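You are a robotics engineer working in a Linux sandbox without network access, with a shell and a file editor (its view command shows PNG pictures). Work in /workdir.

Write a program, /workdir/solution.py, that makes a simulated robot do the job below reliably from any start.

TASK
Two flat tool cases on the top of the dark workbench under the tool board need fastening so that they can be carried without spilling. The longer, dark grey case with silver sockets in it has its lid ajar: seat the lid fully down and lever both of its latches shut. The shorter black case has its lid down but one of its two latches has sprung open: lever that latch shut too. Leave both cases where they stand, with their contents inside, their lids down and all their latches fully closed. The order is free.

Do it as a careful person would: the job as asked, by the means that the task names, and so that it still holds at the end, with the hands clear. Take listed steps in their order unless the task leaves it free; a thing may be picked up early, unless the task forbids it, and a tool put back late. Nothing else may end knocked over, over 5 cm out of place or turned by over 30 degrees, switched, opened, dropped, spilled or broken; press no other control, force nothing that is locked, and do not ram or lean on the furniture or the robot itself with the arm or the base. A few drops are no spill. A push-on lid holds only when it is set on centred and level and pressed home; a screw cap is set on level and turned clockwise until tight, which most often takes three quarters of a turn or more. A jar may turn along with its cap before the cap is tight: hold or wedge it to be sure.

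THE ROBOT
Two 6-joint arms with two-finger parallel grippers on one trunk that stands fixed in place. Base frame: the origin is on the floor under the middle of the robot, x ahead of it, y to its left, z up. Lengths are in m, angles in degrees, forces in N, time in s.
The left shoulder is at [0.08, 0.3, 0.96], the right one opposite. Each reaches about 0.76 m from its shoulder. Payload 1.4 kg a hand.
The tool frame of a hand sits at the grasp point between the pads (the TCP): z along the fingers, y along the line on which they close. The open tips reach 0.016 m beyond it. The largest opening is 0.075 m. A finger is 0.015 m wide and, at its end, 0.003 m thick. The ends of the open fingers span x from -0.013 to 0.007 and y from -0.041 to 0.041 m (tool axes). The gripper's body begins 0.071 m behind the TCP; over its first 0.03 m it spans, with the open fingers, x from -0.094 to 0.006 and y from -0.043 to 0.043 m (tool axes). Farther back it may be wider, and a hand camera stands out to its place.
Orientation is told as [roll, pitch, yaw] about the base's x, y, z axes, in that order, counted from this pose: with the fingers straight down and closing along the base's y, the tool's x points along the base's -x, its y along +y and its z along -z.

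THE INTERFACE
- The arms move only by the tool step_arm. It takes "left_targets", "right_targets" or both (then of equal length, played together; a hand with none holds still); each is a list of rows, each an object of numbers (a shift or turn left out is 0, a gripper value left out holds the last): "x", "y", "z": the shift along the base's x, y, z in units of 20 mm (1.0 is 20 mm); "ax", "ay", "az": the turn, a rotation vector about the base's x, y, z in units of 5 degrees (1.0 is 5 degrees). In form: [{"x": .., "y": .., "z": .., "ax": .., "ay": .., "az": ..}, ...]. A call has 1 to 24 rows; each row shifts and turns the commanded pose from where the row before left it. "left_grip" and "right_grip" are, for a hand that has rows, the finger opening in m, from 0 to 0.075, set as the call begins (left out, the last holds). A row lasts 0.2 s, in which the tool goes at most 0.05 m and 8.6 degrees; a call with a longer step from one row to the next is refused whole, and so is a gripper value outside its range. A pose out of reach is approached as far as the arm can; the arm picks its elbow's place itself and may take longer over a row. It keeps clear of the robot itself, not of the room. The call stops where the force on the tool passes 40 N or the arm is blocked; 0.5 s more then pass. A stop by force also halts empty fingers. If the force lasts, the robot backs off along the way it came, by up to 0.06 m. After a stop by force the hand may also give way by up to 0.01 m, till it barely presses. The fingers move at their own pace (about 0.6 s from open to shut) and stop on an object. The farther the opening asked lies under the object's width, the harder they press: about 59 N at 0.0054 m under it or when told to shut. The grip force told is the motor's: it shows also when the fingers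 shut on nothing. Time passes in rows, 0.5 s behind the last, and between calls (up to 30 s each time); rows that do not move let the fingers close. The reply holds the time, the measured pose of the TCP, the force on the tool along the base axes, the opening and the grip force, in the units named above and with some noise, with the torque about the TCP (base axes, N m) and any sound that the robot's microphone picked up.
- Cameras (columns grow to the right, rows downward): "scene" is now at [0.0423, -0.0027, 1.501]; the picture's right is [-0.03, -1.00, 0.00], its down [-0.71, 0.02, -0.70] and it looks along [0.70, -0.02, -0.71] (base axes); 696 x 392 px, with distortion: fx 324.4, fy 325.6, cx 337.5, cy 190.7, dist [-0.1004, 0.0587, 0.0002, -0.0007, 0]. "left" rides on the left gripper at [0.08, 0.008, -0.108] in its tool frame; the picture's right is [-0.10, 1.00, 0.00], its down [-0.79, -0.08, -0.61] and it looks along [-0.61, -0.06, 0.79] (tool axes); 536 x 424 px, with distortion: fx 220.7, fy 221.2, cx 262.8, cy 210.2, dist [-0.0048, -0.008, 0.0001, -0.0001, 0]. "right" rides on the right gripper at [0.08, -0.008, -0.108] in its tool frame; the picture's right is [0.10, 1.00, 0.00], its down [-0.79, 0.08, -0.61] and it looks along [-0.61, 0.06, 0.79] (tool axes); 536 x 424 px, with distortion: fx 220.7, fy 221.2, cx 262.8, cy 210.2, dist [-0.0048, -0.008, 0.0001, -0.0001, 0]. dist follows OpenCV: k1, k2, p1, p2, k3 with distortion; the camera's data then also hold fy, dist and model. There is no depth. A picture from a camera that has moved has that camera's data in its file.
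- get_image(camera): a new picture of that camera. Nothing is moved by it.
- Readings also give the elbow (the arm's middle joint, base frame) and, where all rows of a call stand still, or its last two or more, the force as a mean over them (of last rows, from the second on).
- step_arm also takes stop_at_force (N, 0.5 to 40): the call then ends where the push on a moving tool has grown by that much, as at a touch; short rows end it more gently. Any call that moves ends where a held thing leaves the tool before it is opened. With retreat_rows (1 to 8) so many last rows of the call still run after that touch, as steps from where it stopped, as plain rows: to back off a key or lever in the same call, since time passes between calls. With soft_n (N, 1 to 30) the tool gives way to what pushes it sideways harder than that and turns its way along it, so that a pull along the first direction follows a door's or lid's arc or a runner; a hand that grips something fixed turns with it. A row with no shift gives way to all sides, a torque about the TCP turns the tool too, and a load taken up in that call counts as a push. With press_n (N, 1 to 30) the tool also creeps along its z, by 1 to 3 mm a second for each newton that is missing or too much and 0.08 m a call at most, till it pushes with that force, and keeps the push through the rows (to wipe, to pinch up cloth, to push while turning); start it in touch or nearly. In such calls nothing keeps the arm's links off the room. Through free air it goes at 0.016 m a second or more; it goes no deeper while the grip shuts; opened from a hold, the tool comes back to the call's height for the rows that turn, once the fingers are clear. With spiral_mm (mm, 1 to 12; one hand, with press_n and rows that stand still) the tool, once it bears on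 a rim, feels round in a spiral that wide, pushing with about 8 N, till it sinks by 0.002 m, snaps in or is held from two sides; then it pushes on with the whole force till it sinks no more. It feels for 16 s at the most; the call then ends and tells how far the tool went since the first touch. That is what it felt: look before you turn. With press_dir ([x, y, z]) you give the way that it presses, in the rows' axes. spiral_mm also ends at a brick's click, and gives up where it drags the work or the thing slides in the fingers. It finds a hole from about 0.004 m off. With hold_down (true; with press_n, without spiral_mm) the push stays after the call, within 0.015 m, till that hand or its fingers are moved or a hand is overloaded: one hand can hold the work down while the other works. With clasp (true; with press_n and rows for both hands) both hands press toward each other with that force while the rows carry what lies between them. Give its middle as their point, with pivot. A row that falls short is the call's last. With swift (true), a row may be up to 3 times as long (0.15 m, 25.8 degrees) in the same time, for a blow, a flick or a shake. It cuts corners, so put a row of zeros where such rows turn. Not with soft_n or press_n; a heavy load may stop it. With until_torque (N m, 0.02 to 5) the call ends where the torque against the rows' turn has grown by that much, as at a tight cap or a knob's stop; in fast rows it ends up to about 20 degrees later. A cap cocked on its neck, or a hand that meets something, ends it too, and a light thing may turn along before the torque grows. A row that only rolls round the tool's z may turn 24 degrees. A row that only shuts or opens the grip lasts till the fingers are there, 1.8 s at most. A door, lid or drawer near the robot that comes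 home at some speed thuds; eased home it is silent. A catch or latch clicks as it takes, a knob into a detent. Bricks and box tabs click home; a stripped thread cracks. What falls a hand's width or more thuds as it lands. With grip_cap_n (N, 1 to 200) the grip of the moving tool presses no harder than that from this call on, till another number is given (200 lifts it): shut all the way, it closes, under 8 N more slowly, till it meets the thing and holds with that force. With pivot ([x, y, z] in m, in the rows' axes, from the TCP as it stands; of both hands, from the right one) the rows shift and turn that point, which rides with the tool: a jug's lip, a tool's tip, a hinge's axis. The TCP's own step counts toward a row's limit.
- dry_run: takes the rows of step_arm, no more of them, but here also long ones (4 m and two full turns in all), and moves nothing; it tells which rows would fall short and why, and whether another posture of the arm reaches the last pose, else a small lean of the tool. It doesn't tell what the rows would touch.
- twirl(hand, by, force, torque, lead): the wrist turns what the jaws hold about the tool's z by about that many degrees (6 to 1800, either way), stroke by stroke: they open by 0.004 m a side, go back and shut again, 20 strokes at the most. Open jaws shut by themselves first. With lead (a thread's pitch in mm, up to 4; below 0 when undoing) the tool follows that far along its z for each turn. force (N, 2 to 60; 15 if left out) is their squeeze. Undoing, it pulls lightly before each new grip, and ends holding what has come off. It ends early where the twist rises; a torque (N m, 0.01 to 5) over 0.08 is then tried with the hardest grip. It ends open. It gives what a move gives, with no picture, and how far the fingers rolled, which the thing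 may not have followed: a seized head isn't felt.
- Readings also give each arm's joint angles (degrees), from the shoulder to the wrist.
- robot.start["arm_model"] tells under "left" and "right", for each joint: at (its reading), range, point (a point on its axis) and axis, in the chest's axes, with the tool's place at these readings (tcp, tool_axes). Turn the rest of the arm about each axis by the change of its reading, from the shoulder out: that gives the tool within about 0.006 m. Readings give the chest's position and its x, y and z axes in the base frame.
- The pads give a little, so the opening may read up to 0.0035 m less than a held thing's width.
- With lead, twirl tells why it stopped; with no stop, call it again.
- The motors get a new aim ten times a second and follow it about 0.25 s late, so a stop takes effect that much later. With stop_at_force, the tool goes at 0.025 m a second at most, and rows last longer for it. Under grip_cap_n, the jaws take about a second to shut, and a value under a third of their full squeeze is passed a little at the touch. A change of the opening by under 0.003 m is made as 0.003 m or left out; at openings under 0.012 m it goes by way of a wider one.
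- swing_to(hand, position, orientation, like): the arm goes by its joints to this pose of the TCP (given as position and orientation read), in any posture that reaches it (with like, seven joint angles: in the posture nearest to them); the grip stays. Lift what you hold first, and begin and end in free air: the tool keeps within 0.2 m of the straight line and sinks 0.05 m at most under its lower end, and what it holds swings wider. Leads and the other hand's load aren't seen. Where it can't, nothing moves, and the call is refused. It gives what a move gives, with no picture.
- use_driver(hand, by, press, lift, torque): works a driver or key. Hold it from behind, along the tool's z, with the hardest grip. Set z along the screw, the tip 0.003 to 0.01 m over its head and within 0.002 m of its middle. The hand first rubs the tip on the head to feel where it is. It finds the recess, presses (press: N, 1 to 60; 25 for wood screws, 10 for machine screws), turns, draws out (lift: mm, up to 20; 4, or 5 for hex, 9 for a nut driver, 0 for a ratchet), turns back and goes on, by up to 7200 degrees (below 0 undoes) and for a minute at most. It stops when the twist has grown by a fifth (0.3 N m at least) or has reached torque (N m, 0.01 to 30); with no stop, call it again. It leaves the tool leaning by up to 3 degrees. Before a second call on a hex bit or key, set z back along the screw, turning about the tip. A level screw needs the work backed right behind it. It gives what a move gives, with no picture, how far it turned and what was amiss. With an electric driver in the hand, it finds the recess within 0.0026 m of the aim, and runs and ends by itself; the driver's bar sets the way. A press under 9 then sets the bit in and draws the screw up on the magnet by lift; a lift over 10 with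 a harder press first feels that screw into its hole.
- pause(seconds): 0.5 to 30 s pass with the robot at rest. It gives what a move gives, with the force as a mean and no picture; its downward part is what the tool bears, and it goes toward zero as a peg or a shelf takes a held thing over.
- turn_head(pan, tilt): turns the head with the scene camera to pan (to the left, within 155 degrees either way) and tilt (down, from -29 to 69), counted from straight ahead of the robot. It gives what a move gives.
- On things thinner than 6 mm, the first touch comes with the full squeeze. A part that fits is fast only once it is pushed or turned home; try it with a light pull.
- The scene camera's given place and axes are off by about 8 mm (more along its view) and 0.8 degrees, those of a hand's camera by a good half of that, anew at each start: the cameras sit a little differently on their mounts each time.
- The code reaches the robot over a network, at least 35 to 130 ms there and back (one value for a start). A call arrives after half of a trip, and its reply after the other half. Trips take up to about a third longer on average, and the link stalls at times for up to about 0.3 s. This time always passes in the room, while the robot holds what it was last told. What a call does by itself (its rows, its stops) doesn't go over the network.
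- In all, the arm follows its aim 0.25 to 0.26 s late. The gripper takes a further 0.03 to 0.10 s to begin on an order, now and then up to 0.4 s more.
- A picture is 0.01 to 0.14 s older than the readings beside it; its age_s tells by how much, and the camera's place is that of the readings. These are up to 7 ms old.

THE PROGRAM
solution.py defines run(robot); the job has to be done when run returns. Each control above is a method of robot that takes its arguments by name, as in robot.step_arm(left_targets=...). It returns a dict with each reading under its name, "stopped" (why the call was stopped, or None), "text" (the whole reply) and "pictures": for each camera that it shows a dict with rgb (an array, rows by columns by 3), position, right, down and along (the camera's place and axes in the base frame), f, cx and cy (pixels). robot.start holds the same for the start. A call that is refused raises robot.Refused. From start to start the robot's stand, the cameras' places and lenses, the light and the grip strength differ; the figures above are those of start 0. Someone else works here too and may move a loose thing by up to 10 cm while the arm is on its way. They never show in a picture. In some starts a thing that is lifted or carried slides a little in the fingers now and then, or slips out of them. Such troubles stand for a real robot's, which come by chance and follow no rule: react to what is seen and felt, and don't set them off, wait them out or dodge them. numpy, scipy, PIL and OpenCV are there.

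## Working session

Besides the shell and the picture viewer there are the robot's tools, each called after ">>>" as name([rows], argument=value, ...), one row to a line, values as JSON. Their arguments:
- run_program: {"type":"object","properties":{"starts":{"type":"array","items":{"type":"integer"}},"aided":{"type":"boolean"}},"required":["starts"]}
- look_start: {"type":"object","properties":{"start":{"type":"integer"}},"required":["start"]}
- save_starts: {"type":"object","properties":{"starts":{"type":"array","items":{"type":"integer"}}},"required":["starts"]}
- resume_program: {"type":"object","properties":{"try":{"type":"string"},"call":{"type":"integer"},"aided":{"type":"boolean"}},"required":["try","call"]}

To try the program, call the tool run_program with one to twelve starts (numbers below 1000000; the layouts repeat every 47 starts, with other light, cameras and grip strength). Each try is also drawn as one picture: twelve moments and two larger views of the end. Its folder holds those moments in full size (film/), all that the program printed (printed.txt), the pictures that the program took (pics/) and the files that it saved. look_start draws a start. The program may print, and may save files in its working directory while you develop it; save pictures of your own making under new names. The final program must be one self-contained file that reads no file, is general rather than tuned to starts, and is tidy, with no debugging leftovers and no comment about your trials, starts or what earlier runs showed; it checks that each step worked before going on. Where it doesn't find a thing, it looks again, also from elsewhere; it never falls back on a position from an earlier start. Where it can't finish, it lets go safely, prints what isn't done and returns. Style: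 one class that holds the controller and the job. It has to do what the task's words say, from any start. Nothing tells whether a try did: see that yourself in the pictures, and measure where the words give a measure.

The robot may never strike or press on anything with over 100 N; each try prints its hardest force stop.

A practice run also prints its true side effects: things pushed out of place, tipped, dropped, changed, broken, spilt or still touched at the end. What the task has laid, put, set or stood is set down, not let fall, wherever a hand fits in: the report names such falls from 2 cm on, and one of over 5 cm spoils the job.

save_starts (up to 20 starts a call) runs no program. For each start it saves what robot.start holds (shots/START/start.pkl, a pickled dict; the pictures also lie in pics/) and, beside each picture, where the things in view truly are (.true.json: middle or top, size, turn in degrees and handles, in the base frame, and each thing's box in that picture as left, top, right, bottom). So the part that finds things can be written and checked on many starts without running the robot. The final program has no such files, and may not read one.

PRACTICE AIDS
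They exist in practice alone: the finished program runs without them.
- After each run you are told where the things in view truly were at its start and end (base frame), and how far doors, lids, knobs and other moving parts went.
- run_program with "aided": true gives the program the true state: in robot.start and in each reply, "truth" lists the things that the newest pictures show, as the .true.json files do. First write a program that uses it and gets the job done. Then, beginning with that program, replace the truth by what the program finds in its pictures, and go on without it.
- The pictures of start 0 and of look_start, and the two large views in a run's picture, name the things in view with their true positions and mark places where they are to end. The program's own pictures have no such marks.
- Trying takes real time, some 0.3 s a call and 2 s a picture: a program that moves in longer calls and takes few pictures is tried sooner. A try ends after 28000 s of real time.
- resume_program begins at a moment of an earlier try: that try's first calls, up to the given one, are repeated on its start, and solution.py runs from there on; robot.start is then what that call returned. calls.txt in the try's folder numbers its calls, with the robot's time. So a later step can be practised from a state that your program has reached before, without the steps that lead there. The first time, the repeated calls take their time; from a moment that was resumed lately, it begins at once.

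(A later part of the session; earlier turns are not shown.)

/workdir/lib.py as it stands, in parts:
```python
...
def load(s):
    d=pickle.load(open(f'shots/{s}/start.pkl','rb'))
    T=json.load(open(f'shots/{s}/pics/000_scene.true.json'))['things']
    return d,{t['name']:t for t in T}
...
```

```bash
cd /workdir; ls; cat base.py; echo ------; cat exp.py; echo -----; cat lib.py; cat mont.py; ls runs; ls runs/012_start0
```

```text
base.py
exp.py
kin.py
lib.py
mont.py
pics
runs
shots
solution.py
start0
tab.py
v
import numpy as np, pickle, cv2, time
from scipy.spatial.transform import Rotation as Rot
np.set_printoptions(precision=4,suppress=True,linewidth=200)
R0=np.diag([-1.,1,-1])
def ori(o): return Rot.from_euler('xyz',o,degrees=True).as_matrix()@R0
def hand(down,yaw,roll):
    return Rot.from_euler('z',yaw,degrees=True).as_matrix()@Rot.from_euler('y',-(90-down),degrees=True).as_matrix()@R0@Rot.from_euler('z',roll,degrees=True).as_matrix()
class X:
    def __init__(s,robot):
        s.r=robot;s.last=robot.start;s.log=[];s.n=0
        s.cmd={h:s.pose(h) for h in('left','right')}
        s.truth=robot.start.get('truth')
    def pose(s,h): return np.array(s.last[h+'_position']),ori(s.last[h+'_orientation'])
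    def take(s,rep,tag=''):
        s.last={**s.last,**rep}
        if rep.get('truth'): s.truth=rep['truth']
        return rep
    def things(s):
        t=s.truth
        if isinstance(t,dict): t=t.get('things',t)
        return {a['name']:a for a in t}
    def show(s,h,tag=''):
        p,R=s.pose(h);c,Rc=s.cmd[h]
        print(f"{tag:10s} t{s.last['time']:.1f} {h} p{p} err{(p-c)*1000} rot{np.degrees(Rot.from_matrix(R@Rc.T).as_rotvec()).round(1)} F{s.last[h+'_contact_force']} w{s.last[h+'_gripper_width']} stop:{bool(s.last["stopped"])}", [l for l in s.last['text'].split('\n') if not l.startswith(('left','right','time','chest','head'))], s.state())
    def state(s):
        if not s.truth: return ''
        T=s.things();o=''
        for n,k in(('socket set case','S'),('bit case','B')):
            if n in T: o+=f" {k}{T[n]['centre']}/{T[n]['yaw']}/t{T[n]['tilt']}"
            o+=' '+k+str([T[n+m]['now'] if n+m in T else None for m in(' lid',' left latch',' right latch')])
        return o
    def rows(s,h,p,R,n):
        c,Rc=s.cmd[h];d=(np.array(p)-c)/n/0.02;w=np.degrees(Rot.from_matrix(R@Rc.T).as_rotvec())/n/5
        return [dict(x=float(d[0]),y=float(d[1]),z=float(d[2]),ax=float(w[0]),ay=float(w[1]),az=float(w[2]))]*n
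    def go(s,tag='',step=0.03,still=0,**k):
        T={h:k.pop(h) for h in('left','right') if h in k};n=1
        T={h:(np.array(p,float),s.cmd[h][1] if R is None else R) for h,(p,R) in T.items()}
        for h,(p,R) in T.items():
            c,Rc=s.cmd[h]
            n=max(n,int(np.ceil(np.linalg.norm(p-c)/step)),int(np.ceil(np.degrees(Rot.from_matrix(R@Rc.T).magnitude())/7)))
        n=min(n,24-still)
        rep=s.take(s.r.step_arm(**{h+'_targets':s.rows(h,p,R,n)+[dict(x=0.)]*still for h,(p,R) in T.items()},**k))
        for h in T: s.cmd[h]=T[h];s.show(h,tag)
        return rep
    def snap(s,tag,*cams):
        for c in cams:
            rep=s.take(s.r.get_image(camera=c))
            pickle.dump(dict(s.last,pictures=rep['pictures']),open(f'snap_{s.n:02d}_{tag}_{c}.pkl','wb'));s.n+=1
class Arm:
    K=np.array([80,80,1e9,80,10,10,10.])
    def __init__(s,robot,h): s.m=robot.start['arm_model'][h];s.o=np.array(robot.start['chest position'])
    def fk(s,q):
        m=s.m;R=np.eye(3);t=np.zeros(3);P=[];A=[]
        for i in range(7):
            a=np.array(m['axis'][i],float);p=np.array(m['point'][i])
            P.append(R@p+t+s.o);A.append(R@a)
            if i==2: continue
            r=Rot.from_rotvec(a/np.linalg.norm(a)*np.radians(q[i]-m['at'][i])).as_matrix()
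            t=t+R@(p-r@p);R=R@r
        return R@np.array(m['tcp'])+t+s.o,R@np.array(m['tool_axes']).T,np.array(P),np.array(A)
    def loaded(s,q,F,tip=(0,0,.014)):
        p,R,P,A=s.fk(q);c=p+R@tip
        dq=np.degrees(np.cross(A,c-P)@F/s.K)
        return s.fk(np.array(q)+dq)[:2],dq
def settle(x,h,p,R=None,n=3,tag='settle',**k):
    "bring the measured pose to p"
    p=np.array(p,float)
    x.go(tag,**{h:(p,R)},**k)
    for i in range(n):
        e=p-x.pose(h)[0]
        if np.linalg.norm(e)<0.0015: break
        x.go(tag,**{h:(x.cmd[h][0]+e*0.8,None)})
def wrench(A,q,F,T,tip=(0,0,.01)):
    p,R,P,Ax=A.fk(q);c=p+R@tip
    dq=np.degrees((np.cross(Ax,c-P)@F+Ax@T)/A.K)
    return A.fk(np.array(q)+dq)[:2],dq
------
def run(robot):
    x=X(robot);A=Arm(robot,'left')
    x.go('back',left=((.53,.15,1.122),hand(0,0,0)),left_grip=0.055)
    settle(x,'left',(.55,.149,1.122),n=1)
    settle(x,'left',(.566,.149,1.122),step=0.004,n=2)
    x.snap('straddle','left')
    x.go('pinch',left=(x.cmd['left'][0],None),left_grip=0.,still=6);print(x.last['left_gripper_force'])
    x.snap('pinched','left')
    q=x.last['left_joint angles']
    for t in np.arange(0.1,1.3,0.1):
        (p,R),dq=wrench(A,q,np.array([0,0,-min(5,t*7)]),np.array([0,t,0]))
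        rep=x.go('T%.1f'%t,left=(p,R),step=0.005,still=2);print(np.round(np.array(rep['left_joint angles'])-q,1),rep['left_torque'])
        if 'click' in rep['text'] or rep['stopped']: break
    x.snap('twisted','left')
    x.go('unload',left=A.fk(x.last['left_joint angles'])[:2])
    x.go('open',left=(x.cmd['left'][0],None),left_grip=0.06,still=3)
    x.go('back',left=((.54,.15,1.122),None))
-----
import json,pickle,cv2,numpy as np
def load(s):
    d=pickle.load(open(f'shots/{s}/start.pkl','rb'))
    T=json.load(open(f'shots/{s}/pics/000_scene.true.json'))['things']
    return d,{t['name']:t for t in T}
def project(c,P):
    P=np.atleast_2d(P)-np.asarray(c['position'])
    x=P@np.asarray(c['right']);y=P@np.asarray(c['down']);z=P@np.asarray(c['along'])
    x=x/z;y=y/z;k1,k2,p1,p2,k3=c['dist'];r=x*x+y*y
    s=1+k1*r+k2*r*r+k3*r**3
    xd=x*s+2*p1*x*y+p2*(r+2*x*x);yd=y*s+p1*(r+2*y*y)+2*p2*x*y
    return np.stack([c['f']*xd+c['cx'],c['fy']*yd+c['cy']],1)
def boxlines(lo,hi):
    L=[]
    c=np.array([[x,y,z] for x in(lo[0],hi[0]) for y in(lo[1],hi[1]) for z in(lo[2],hi[2])])
    for i in range(8):
        for b in(1,2,4):
            if not i&b: L.append((c[i],c[i|b]))
    return L
def draw(im,c,lines,sc,col=(0,255,0),off=(0,0)):
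    for a,b in lines:
        P=np.linspace(a,b,30);ok=((P-c['position'])@c['along'])>0.02
        P=P[ok]
        if len(P)<2: continue
        uv=project(c,P);m=(abs(uv[:,0]-c['cx'])<400)&(abs(uv[:,1]-c['cy'])<300);uv=uv[m]
        if len(uv)<2: continue
        cv2.polylines(im,[(((uv-off)+.5)*sc*16-8).astype(np.int32)],False,col,1,cv2.LINE_AA,4)
def pic(f):
    d=pickle.load(open(f,'rb'));return d,list(d['pictures'].values())[0]
def big(c,sc,g=0.6):
    im=(255*(c['rgb'][:,:,::-1]/255.)**g).astype(np.uint8)
    return cv2.resize(im,None,fx=sc,fy=sc,interpolation=cv2.INTER_CUBIC)
def crop(f,x0,y0,x1,y1,sc,g=0.55,lines=None,cam=None):
    d,c=pic(f) if isinstance(f,str) else (None,f)
    im=c['rgb'][y0:y1,x0:x1,::-1].astype(np.float32)
    im=np.clip(255*(im/170.)**g,0,255).astype(np.uint8)
    im=cv2.resize(im,None,fx=sc,fy=sc,interpolation=cv2.INTER_CUBIC)
    for u in range((x0//20+1)*20,x1,20):
        X=int((u-x0+.5)*sc);cv2.line(im,(X,0),(X,8),(0,0,255));cv2.putText(im,str(u),(X-12,20),0,.4,(0,0,255))
    for v in range((y0//20+1)*20,y1,20):
        Y=int((v-y0+.5)*sc);cv2.line(im,(0,Y),(8,Y),(0,0,255));cv2.putText(im,str(v),(10,Y+4),0,.4,(0,0,255))
    if lines: draw(im,cam or c,lines,sc,off=(x0,y0))
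    return im
import sys,cv2,numpy as np,pickle
# mont.py out scale cols files...
out,sc,cols=sys.argv[1],float(sys.argv[2]),int(sys.argv[3]);ims=[]
for f in sys.argv[4:]:
    if f.endswith('.pkl'):
        im=list(pickle.load(open(f,'rb'))['pictures'].values())[0]['rgb'][:,:,::-1]
    else: im=cv2.imread(f)
    im=(255*(im/255.)**0.7).astype(np.uint8)
    im=cv2.resize(im,None,fx=sc,fy=sc,interpolation=cv2.INTER_CUBIC)
    cv2.putText(im,f.split('/')[-1],(3,15),0,.5,(0,255,255));ims.append(im)
H=max(i.shape[0] for i in ims);W=max(i.shape[1] for i in ims)
ims=[cv2.copyMakeBorder(i,0,H-i.shape[0],0,W-i.shape[1],0) for i in ims]
while len(ims)%cols: ims.append(ims[0]*0)
cv2.imwrite(out,np.vstack([np.hstack(ims[i:i+cols]) for i in range(0,len(ims),cols)]))
002_start1
004_start0
005_start0
006_start0
007_start0
008_start0
009_start0
010_start0
011_start0
012_start0
calls.txt
film
film.png
pics
printed.txt
snap_00_straddle_left.pkl
snap_01_pinched_left.pkl
snap_02_twisted_left.pkl
solution.py
```

```bash
cd /workdir; cat runs/012_start0/printed.txt | cut -c1-300 | tail -60; cat runs/012_start0/calls.txt | cut -c1-200; cat shots/0/*.true.json | head -150
```

```text
back       t23.7 left p[0.526  0.1526 1.1248] err[-4.   2.6  2.8] rot[-0.2 -0.4 -0.5] F[-3.5, 3.3, -2.2] w0.0547 stop:False []  S[0.634, 0.051, 1.089]/-91.0/t0 S[-0.0, 8.3, 80.0] B[0.622, -0.2, 1.091]/-90.0/t2 B[-0.0, 80.0, 0.0]
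settle     t24.4 left p[0.5448 0.1495 1.1254] err[-5.2  0.5  3.4] rot[-0.3 -0.6 -0.5] F[-7.7, 2.7, -2.1] w0.0547 stop:False []  S[0.634, 0.051, 1.089]/-91.0/t0 S[-0.0, 8.3, 80.0] B[0.622, -0.2, 1.091]/-90.0/t2 B[-0.0, 80.0, 0.0]
settle     t25.2 left p[0.5482 0.1501 1.1214] err[-5.96  1.5   2.12] rot[-0.1 -0.3 -0.3] F[-4.0, 1.5, -1.9] w0.0547 stop:False []  S[0.634, 0.051, 1.089]/-91.0/t0 S[-0.0, 8.3, 80.0] B[0.622, -0.2, 1.091]/-90.0/t2 B[-0.0, 80.0, 0.0]
settle     t26.5 left p[0.5612 0.1506 1.1265] err[-4.8  1.6  4.5] rot[-0.1 -0.9 -0.2] F[-3.8, 0.1, -0.1] w0.0547 stop:False []  S[0.634, 0.051, 1.089]/-91.0/t0 S[-0.0, 8.3, 80.0] B[0.622, -0.2, 1.091]/-90.0/t2 B[-0.0, 80.0, 0.0]
settle     t27.3 left p[0.5643 0.1493 1.1192] err[-5.54  1.58  0.8 ] rot[ 0.2 -0.2 -0.2] F[-4.6, 1.5, -1.4] w0.0547 stop:False []  S[0.634, 0.051, 1.089]/-91.0/t0 S[-0.0, 8.3, 80.0] B[0.622, -0.2, 1.091]/-90.0/t2 B[-0.0, 80.0, 0.0]
settle     t28.0 left p[0.5666 0.1483 1.1257] err[-4.6   0.82  5.06] rot[-0.1 -1.  -0.2] F[-4.9, 1.8, -1.6] w0.0547 stop:False []  S[0.634, 0.051, 1.089]/-91.0/t0 S[-0.0, 8.3, 80.0] B[0.622, -0.2, 1.091]/-90.0/t2 B[-0.0, 80.0, 0.0]
pinch      t30.2 left p[0.5668 0.1484 1.1256] err[-4.4   0.92  4.96] rot[-0.2 -1.  -0.3] F[-3.4, 0.9, -0.3] w0.0336 stop:False []  S[0.634, 0.051, 1.089]/-91.0/t0 S[0.0, 8.3, 80.0] B[0.622, -0.2, 1.091]/-90.0/t2 B[-0.0, None, 0.0]
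59.2
T0.1       t31.6 left p[0.5664 0.1483 1.1259] err[ 0.3615 -0.4298 11.4592] rot[-0.8 -2.2 -0.1] F[4.7, -4.0, 2.9] w0.0336 stop:False []  S[0.634, 0.051, 1.089]/-91.0/t0 S[0.0, 8.4, 80.0] B[0.622, -0.2, 1.091]/-90.0/t2 B[-0.0, None, 0.0]
[ 0.  -0.1  0.   0.4 -0.7 -0.1 -0.1] [0.05, 0.11, 0.23]
T0.2       t33.2 left p[0.5662 0.1483 1.1253] err[ 1.1688 -0.9032 21.9841] rot[-1.7 -4.2 -0.1] F[4.5, -2.6, 0.7] w0.0336 stop:False []  S[0.634, 0.051, 1.089]/-91.0/t0 S[0.0, 8.4, 80.0] B[0.622, -0.2, 1.091]/-90.0/t2 B[-0.0, None, 0.0]
[ 0.   0.   0.   0.6 -0.9 -0.1 -0.2] [-0.03, -0.08, 0.15]
T0.3       t34.8 left p[0.5663 0.1483 1.125 ] err[ 2.5792 -1.5111 32.7333] rot[-2.5 -6.  -0.1] F[4.3, -3.6, 2.0] w0.0336 stop:False []  S[0.634, 0.051, 1.089]/-91.0/t0 S[0.0, 8.4, 80.0] B[0.622, -0.2, 1.091]/-90.0/t2 B[-0.0, None, 0.0]
[ 0.   0.   0.   0.6 -0.9 -0.1 -0.2] [-0.06, 0.01, 0.22]
T0.4       t36.3 left p[0.5663 0.1482 1.1245] err[ 4.1899 -2.352  43.1955] rot[-3.4 -8.  -0.1] F[4.1, -2.9, 4.0] w0.0336 stop:False []  S[0.634, 0.051, 1.089]/-91.0/t0 S[0.0, 8.4, 80.0] B[0.622, -0.2, 1.091]/-90.0/t2 B[-0.0, None, 0.0]
[ 0.   0.   0.   0.7 -0.9 -0.2 -0.2] [0.01, -0.05, 0.19]
T0.5       t37.9 left p[0.566  0.1481 1.1236] err[ 5.7979 -3.3247 53.1596] rot[-4.2 -9.8 -0.3] F[3.5, -2.6, 4.0] w0.0336 stop:False []  S[0.634, 0.051, 1.089]/-91.0/t0 S[0.0, 8.4, 80.0] B[0.622, -0.2, 1.091]/-90.0/t2 B[-0.0, None, 0.0]
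[ 0.   0.   0.   0.7 -0.9 -0.2 -0.2] [-0.07, -0.13, 0.18]
T0.6       t39.4 left p[0.5659 0.1481 1.1231] err[ 7.8995 -4.3275 63.4145] rot[ -5.1 -11.6  -0.4] F[3.1, -1.6, 3.0] w0.0336 stop:False []  S[0.634, 0.051, 1.089]/-91.0/t0 S[0.0, 8.4, 80.0] B[0.622, -0.2, 1.091]/-90.0/t2 B[-0.0, None, 0.0]
[ 0.   0.   0.   0.7 -0.8 -0.2 -0.1] [-0.02, -0.17, 0.26]
T0.7       t40.9 left p[0.566  0.1482 1.1227] err[10.4909 -5.3588 73.6492] rot[ -5.9 -13.4  -0.3] F[4.1, -2.1, 6.0] w0.0336 stop:False []  S[0.633, 0.051, 1.089]/-91.0/t0 S[0.0, 8.4, 80.0] B[0.622, -0.2, 1.091]/-90.0/t2 B[-0.0, None, 0.0]
[ 0.   0.   0.   0.8 -0.8 -0.2 -0.1] [-0.06, -0.11, 0.19]
T0.8       t42.1 left p[0.566  0.1482 1.1224] err[11.6519 -5.8863 77.4129] rot[ -6.2 -14.1  -0.3] F[2.9, -3.0, 4.9] w0.0336 stop:False []  S[0.633, 0.051, 1.089]/-91.0/t0 S[0.0, 8.4, 80.0] B[0.622, -0.2, 1.091]/-90.0/t2 B[-0.0, None, 0.0]
[ 0.   0.   0.   0.8 -0.7 -0.3 -0.1] [-0.01, -0.16, 0.26]
T0.9       t43.2 left p[0.5659 0.1482 1.1223] err[12.488  -6.3118 80.2815] rot[ -6.4 -14.6  -0.3] F[3.6, -3.7, 6.7] w0.0336 stop:False []  S[0.633, 0.051, 1.089]/-91.0/t0 S[0.0, 8.4, 80.0] B[0.622, -0.2, 1.091]/-90.0/t2 B[-0.0, None, 0.0]
[ 0.   0.   0.   0.7 -0.5 -0.3 -0.1] [-0.06, -0.19, 0.19]
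T1.0       t44.4 left p[0.5658 0.1483 1.122 ] err[13.35   -6.6488 82.9366] rot[ -6.7 -15.2  -0.4] F[3.5, -3.2, 6.4] w0.0336 stop:False []  S[0.633, 0.051, 1.089]/-91.0/t0 S[0.0, 8.4, 80.0] B[0.622, -0.2, 1.091]/-90.0/t2 B[-0.0, None, 0.0]
[ 0.   0.   0.   0.8 -0.5 -0.3  0. ] [-0.01, -0.18, 0.28]
T1.1       t45.5 left p[0.5657 0.1483 1.1212] err[14.2377 -7.0972 85.078 ] rot[ -6.9 -15.7  -0.4] F[3.9, -3.0, 6.9] w0.0336 stop:False []  S[0.633, 0.051, 1.089]/-91.0/t0 S[0.0, 8.4, 80.0] B[0.622, -0.2, 1.091]/-90.0/t2 B[-0.0, None, 0.0]
[ 0.   0.   0.   0.8 -0.3 -0.3  0. ] [-0.06, -0.23, 0.21]
T1.2       t46.7 left p[0.5656 0.1483 1.1208] err[15.1511 -7.557  87.6053] rot[ -7.2 -16.1  -0.4] F[3.8, -2.9, 6.5] w0.0336 stop:False []  S[0.633, 0.051, 1.089]/-91.0/t0 S[0.0, 8.4, 80.0] B[0.622, -0.2, 1.091]/-90.0/t2 B[-0.0, None, 0.0]
[ 0.   0.   0.   0.8 -0.2 -0.3  0. ] [-0.08, -0.21, 0.21]
unload     t47.9 left p[0.5657 0.1485 1.126 ] err[0.1006 0.4759 6.1709] rot[-0.3 -1.3 -0.1] F[6.3, -3.1, 2.0] w0.0336 stop:False []  S[0.633, 0.051, 1.089]/-91.0/t0 S[0.0, 8.5, 80.0] B[0.622, -0.2, 1.091]/-90.0/t2 B[-0.0, None, 0.0]
open       t49.5 left p[0.5656 0.1483 1.1255] err[0.0006 0.2759 5.6709] rot[-0.3 -1.2 -0.1] F[3.3, -1.7, 0.1] w0.0595 stop:False []  S[0.633, 0.051, 1.089]/-91.0/t0 S[-0.0, 8.5, 80.0] B[0.622, -0.2, 1.091]/-90.0/t2 B[-0.0, None, 0.0]
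back       t50.2 left p[0.5418 0.1517 1.1237] err[1.8 1.7 1.7] rot[-0.1 -0.7 -0.3] F[5.6, -1.3, 2.3] w0.0595 stop:False []  S[0.633, 0.051, 1.089]/-91.0/t0 S[-0.0, 8.5, 80.0] B[0.622, -0.2, 1.091]/-90.0/t2 B[-0.0, None, 0.0]
1 2.0 s step_arm
2 4.8 s step_arm
3 6.5 s step_arm
4 9.3 s step_arm
5 11.2 s step_arm
6 14.2 s step_arm
7 15.3 s step_arm
8 16.3 s step_arm
9 19.9 s step_arm
10 21.2 s step_arm
11 22.4 s step_arm
12 23.7 s step_arm
13 24.4 s step_arm
14 25.2 s step_arm
15 26.5 s step_arm
16 27.3 s step_arm
17 28.0 s step_arm
18 28.1 s get_image
19 30.2 s step_arm
20 30.3 s get_image
21 31.6 s step_arm
22 33.2 s step_arm
23 34.8 s step_arm
24 36.3 s step_arm
25 37.9 s step_arm
26 39.4 s step_arm
27 40.9 s step_arm
28 42.1 s step_arm
29 43.2 s step_arm
30 44.4 s step_arm
31 45.5 s step_arm
32 46.7 s step_arm
33 46.7 s get_image
34 47.9 s step_arm
35 49.5 s step_arm
36 50.2 s step_armcat: 'shots/0/*.true.json': No such file or directory
```

```bash
cd /workdir; python mont.py v/m012.png 1.3 2 runs/012_start0/snap_*.pkl runs/012_start0/film/$(ls runs/012_start0/film | sed -n 9p); ls runs/012_start0/film; cat shots/0/pics/000_scene.true.json | python -c "
import json,sys
d=json.load(sys.stdin)
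for k,v in d.items():
    if k!='things': print(k,v)
for t in d['things']: print(t)"
```

```text
00_21s.png
01_27s.png
02_27s.png
03_32s.png
04_32s.png
05_38s.png
06_38s.png
07_43s.png
08_43s.png
09_49s.png
10_49s.png
11_50s.png
time_s 0.0
{'name': 'bit case left latch', 'centre': [0.564, -0.13, 1.087], 'handles': [[0.554, -0.13, 1.087]], 'moves': 'turns', 'axis': [0.0, -1.0, 0.0], 'pivot': [0.582, -0.13, 1.089], 'now': 80.0, 'shut_open': [0.0, 80.0], 'box': [375, 144, 394, 156]}
{'name': 'socket set case lid', 'centre': [0.646, 0.05, 1.136], 'handles': [[0.607, 0.05, 1.158]], 'moves': 'turns', 'axis': [0.0, 1.0, 0.0], 'pivot': [0.68, 0.05, 1.104], 'now': 29.7, 'shut_open': [0.0, 105.0], 'box': [230, 104, 360, 119]}
{'name': 'socket set case left latch', 'centre': [0.57, 0.146, 1.087], 'handles': [[0.56, 0.146, 1.089]], 'moves': 'turns', 'axis': [0.0, -1.0, 0.0], 'pivot': [0.587, 0.146, 1.089], 'now': 80.0, 'shut_open': [0.0, 80.0], 'box': [240, 146, 259, 157]}
{'name': 'socket set case right latch', 'centre': [0.57, -0.046, 1.087], 'handles': [[0.56, -0.046, 1.089]], 'moves': 'turns', 'axis': [0.0, -1.0, 0.0], 'pivot': [0.587, -0.046, 1.089], 'now': 80.0, 'shut_open': [0.0, 80.0], 'box': [335, 143, 352, 155]}
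{'name': 'bit case right latch', 'centre': [0.576, -0.27, 1.105], 'handles': [[0.575, -0.27, 1.116]], 'moves': 'turns', 'axis': [0.0, -1.0, 0.0], 'pivot': [0.582, -0.27, 1.089], 'now': 0.0, 'shut_open': [0.0, 80.0], 'box': [441, 133, 462, 148]}
{'name': 'bit case', 'centre': [0.622, -0.2, 1.091], 'size': [0.19, 0.086, 0.029], 'yaw': -90.0, 'tilt': 2, 'foot_top_z': [1.075, 1.107], 'box': [368, 118, 461, 150]}
{'name': 'quarter-inch socket', 'centre': [0.614, 0.155, 1.092], 'size': [0.02, 0.02, 0.02], 'yaw': -90.0, 'tilt': 0, 'foot_top_z': [1.082, 1.102], 'box': [242, 131, 254, 140]}
{'name': 'bit case lid', 'centre': [0.623, -0.2, 1.116], 'handles': [[0.583, -0.2, 1.115]], 'moves': 'turns', 'axis': [0.0, 1.0, 0.0], 'pivot': [0.664, -0.2, 1.108], 'now': -0.0, 'shut_open': [0.0, 105.0], 'box': [368, 109, 463, 141]}
{'name': 'quarter-inch socket', 'centre': [0.614, 0.125, 1.092], 'size': [0.02, 0.02, 0.02], 'yaw': -90.0, 'tilt': 0, 'foot_top_z': [1.082, 1.102], 'box': [257, 131, 268, 139]}
{'name': 'quarter-inch socket', 'centre': [0.614, 0.095, 1.092], 'size': [0.02, 0.02, 0.02], 'yaw': -90.0, 'tilt': 0, 'foot_top_z': [1.082, 1.102], 'box': [271, 131, 282, 139]}
{'name': 'quarter-inch socket', 'centre': [0.614, 0.065, 1.092], 'size': [0.02, 0.02, 0.02], 'yaw': -90.0, 'tilt': 0, 'foot_top_z': [1.082, 1.102], 'box': [285, 130, 296, 138]}
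{'name': 'glove tub', 'centre': [0.7, 0.207, 0.665], 'size': [0.097, 0.097, 0.06], 'yaw': -90.0, 'tilt': 0, 'foot_top_z': [0.635, 0.695], 'box': [245, 213, 277, 248]}
{'name': 'socket set case', 'centre': [0.632, 0.05, 1.089], 'size': [0.26, 0.096, 0.029], 'yaw': -90.0, 'tilt': 0, 'foot_top_z': [1.075, 1.104], 'box': [234, 116, 360, 151]}
{'name': 'quarter-inch socket', 'centre': [0.614, 0.035, 1.092], 'size': [0.02, 0.02, 0.02], 'yaw': -90.0, 'tilt': 0, 'foot_top_z': [1.082, 1.102], 'box': [300, 130, 310, 138]}
{'name': 'patch kit case right latch', 'centre': [0.718, 0.415, 1.1], 'handles': [[0.718, 0.415, 1.11]], 'moves': 'turns', 'axis': [0.14, -0.99, 0.0], 'pivot': [0.723, 0.416, 1.083], 'now': 0.0, 'shut_open': [0.0, 80.0], 'box': [140, 106, 155, 121]}
{'name': 'pannier bag', 'centre': [0.78, 0.387, 0.764], 'size': [0.16, 0.225, 0.25], 'yaw': -90.0, 'tilt': 0, 'foot_top_z': [0.639, 0.889], 'box': [179, 168, 236, 235]}
```

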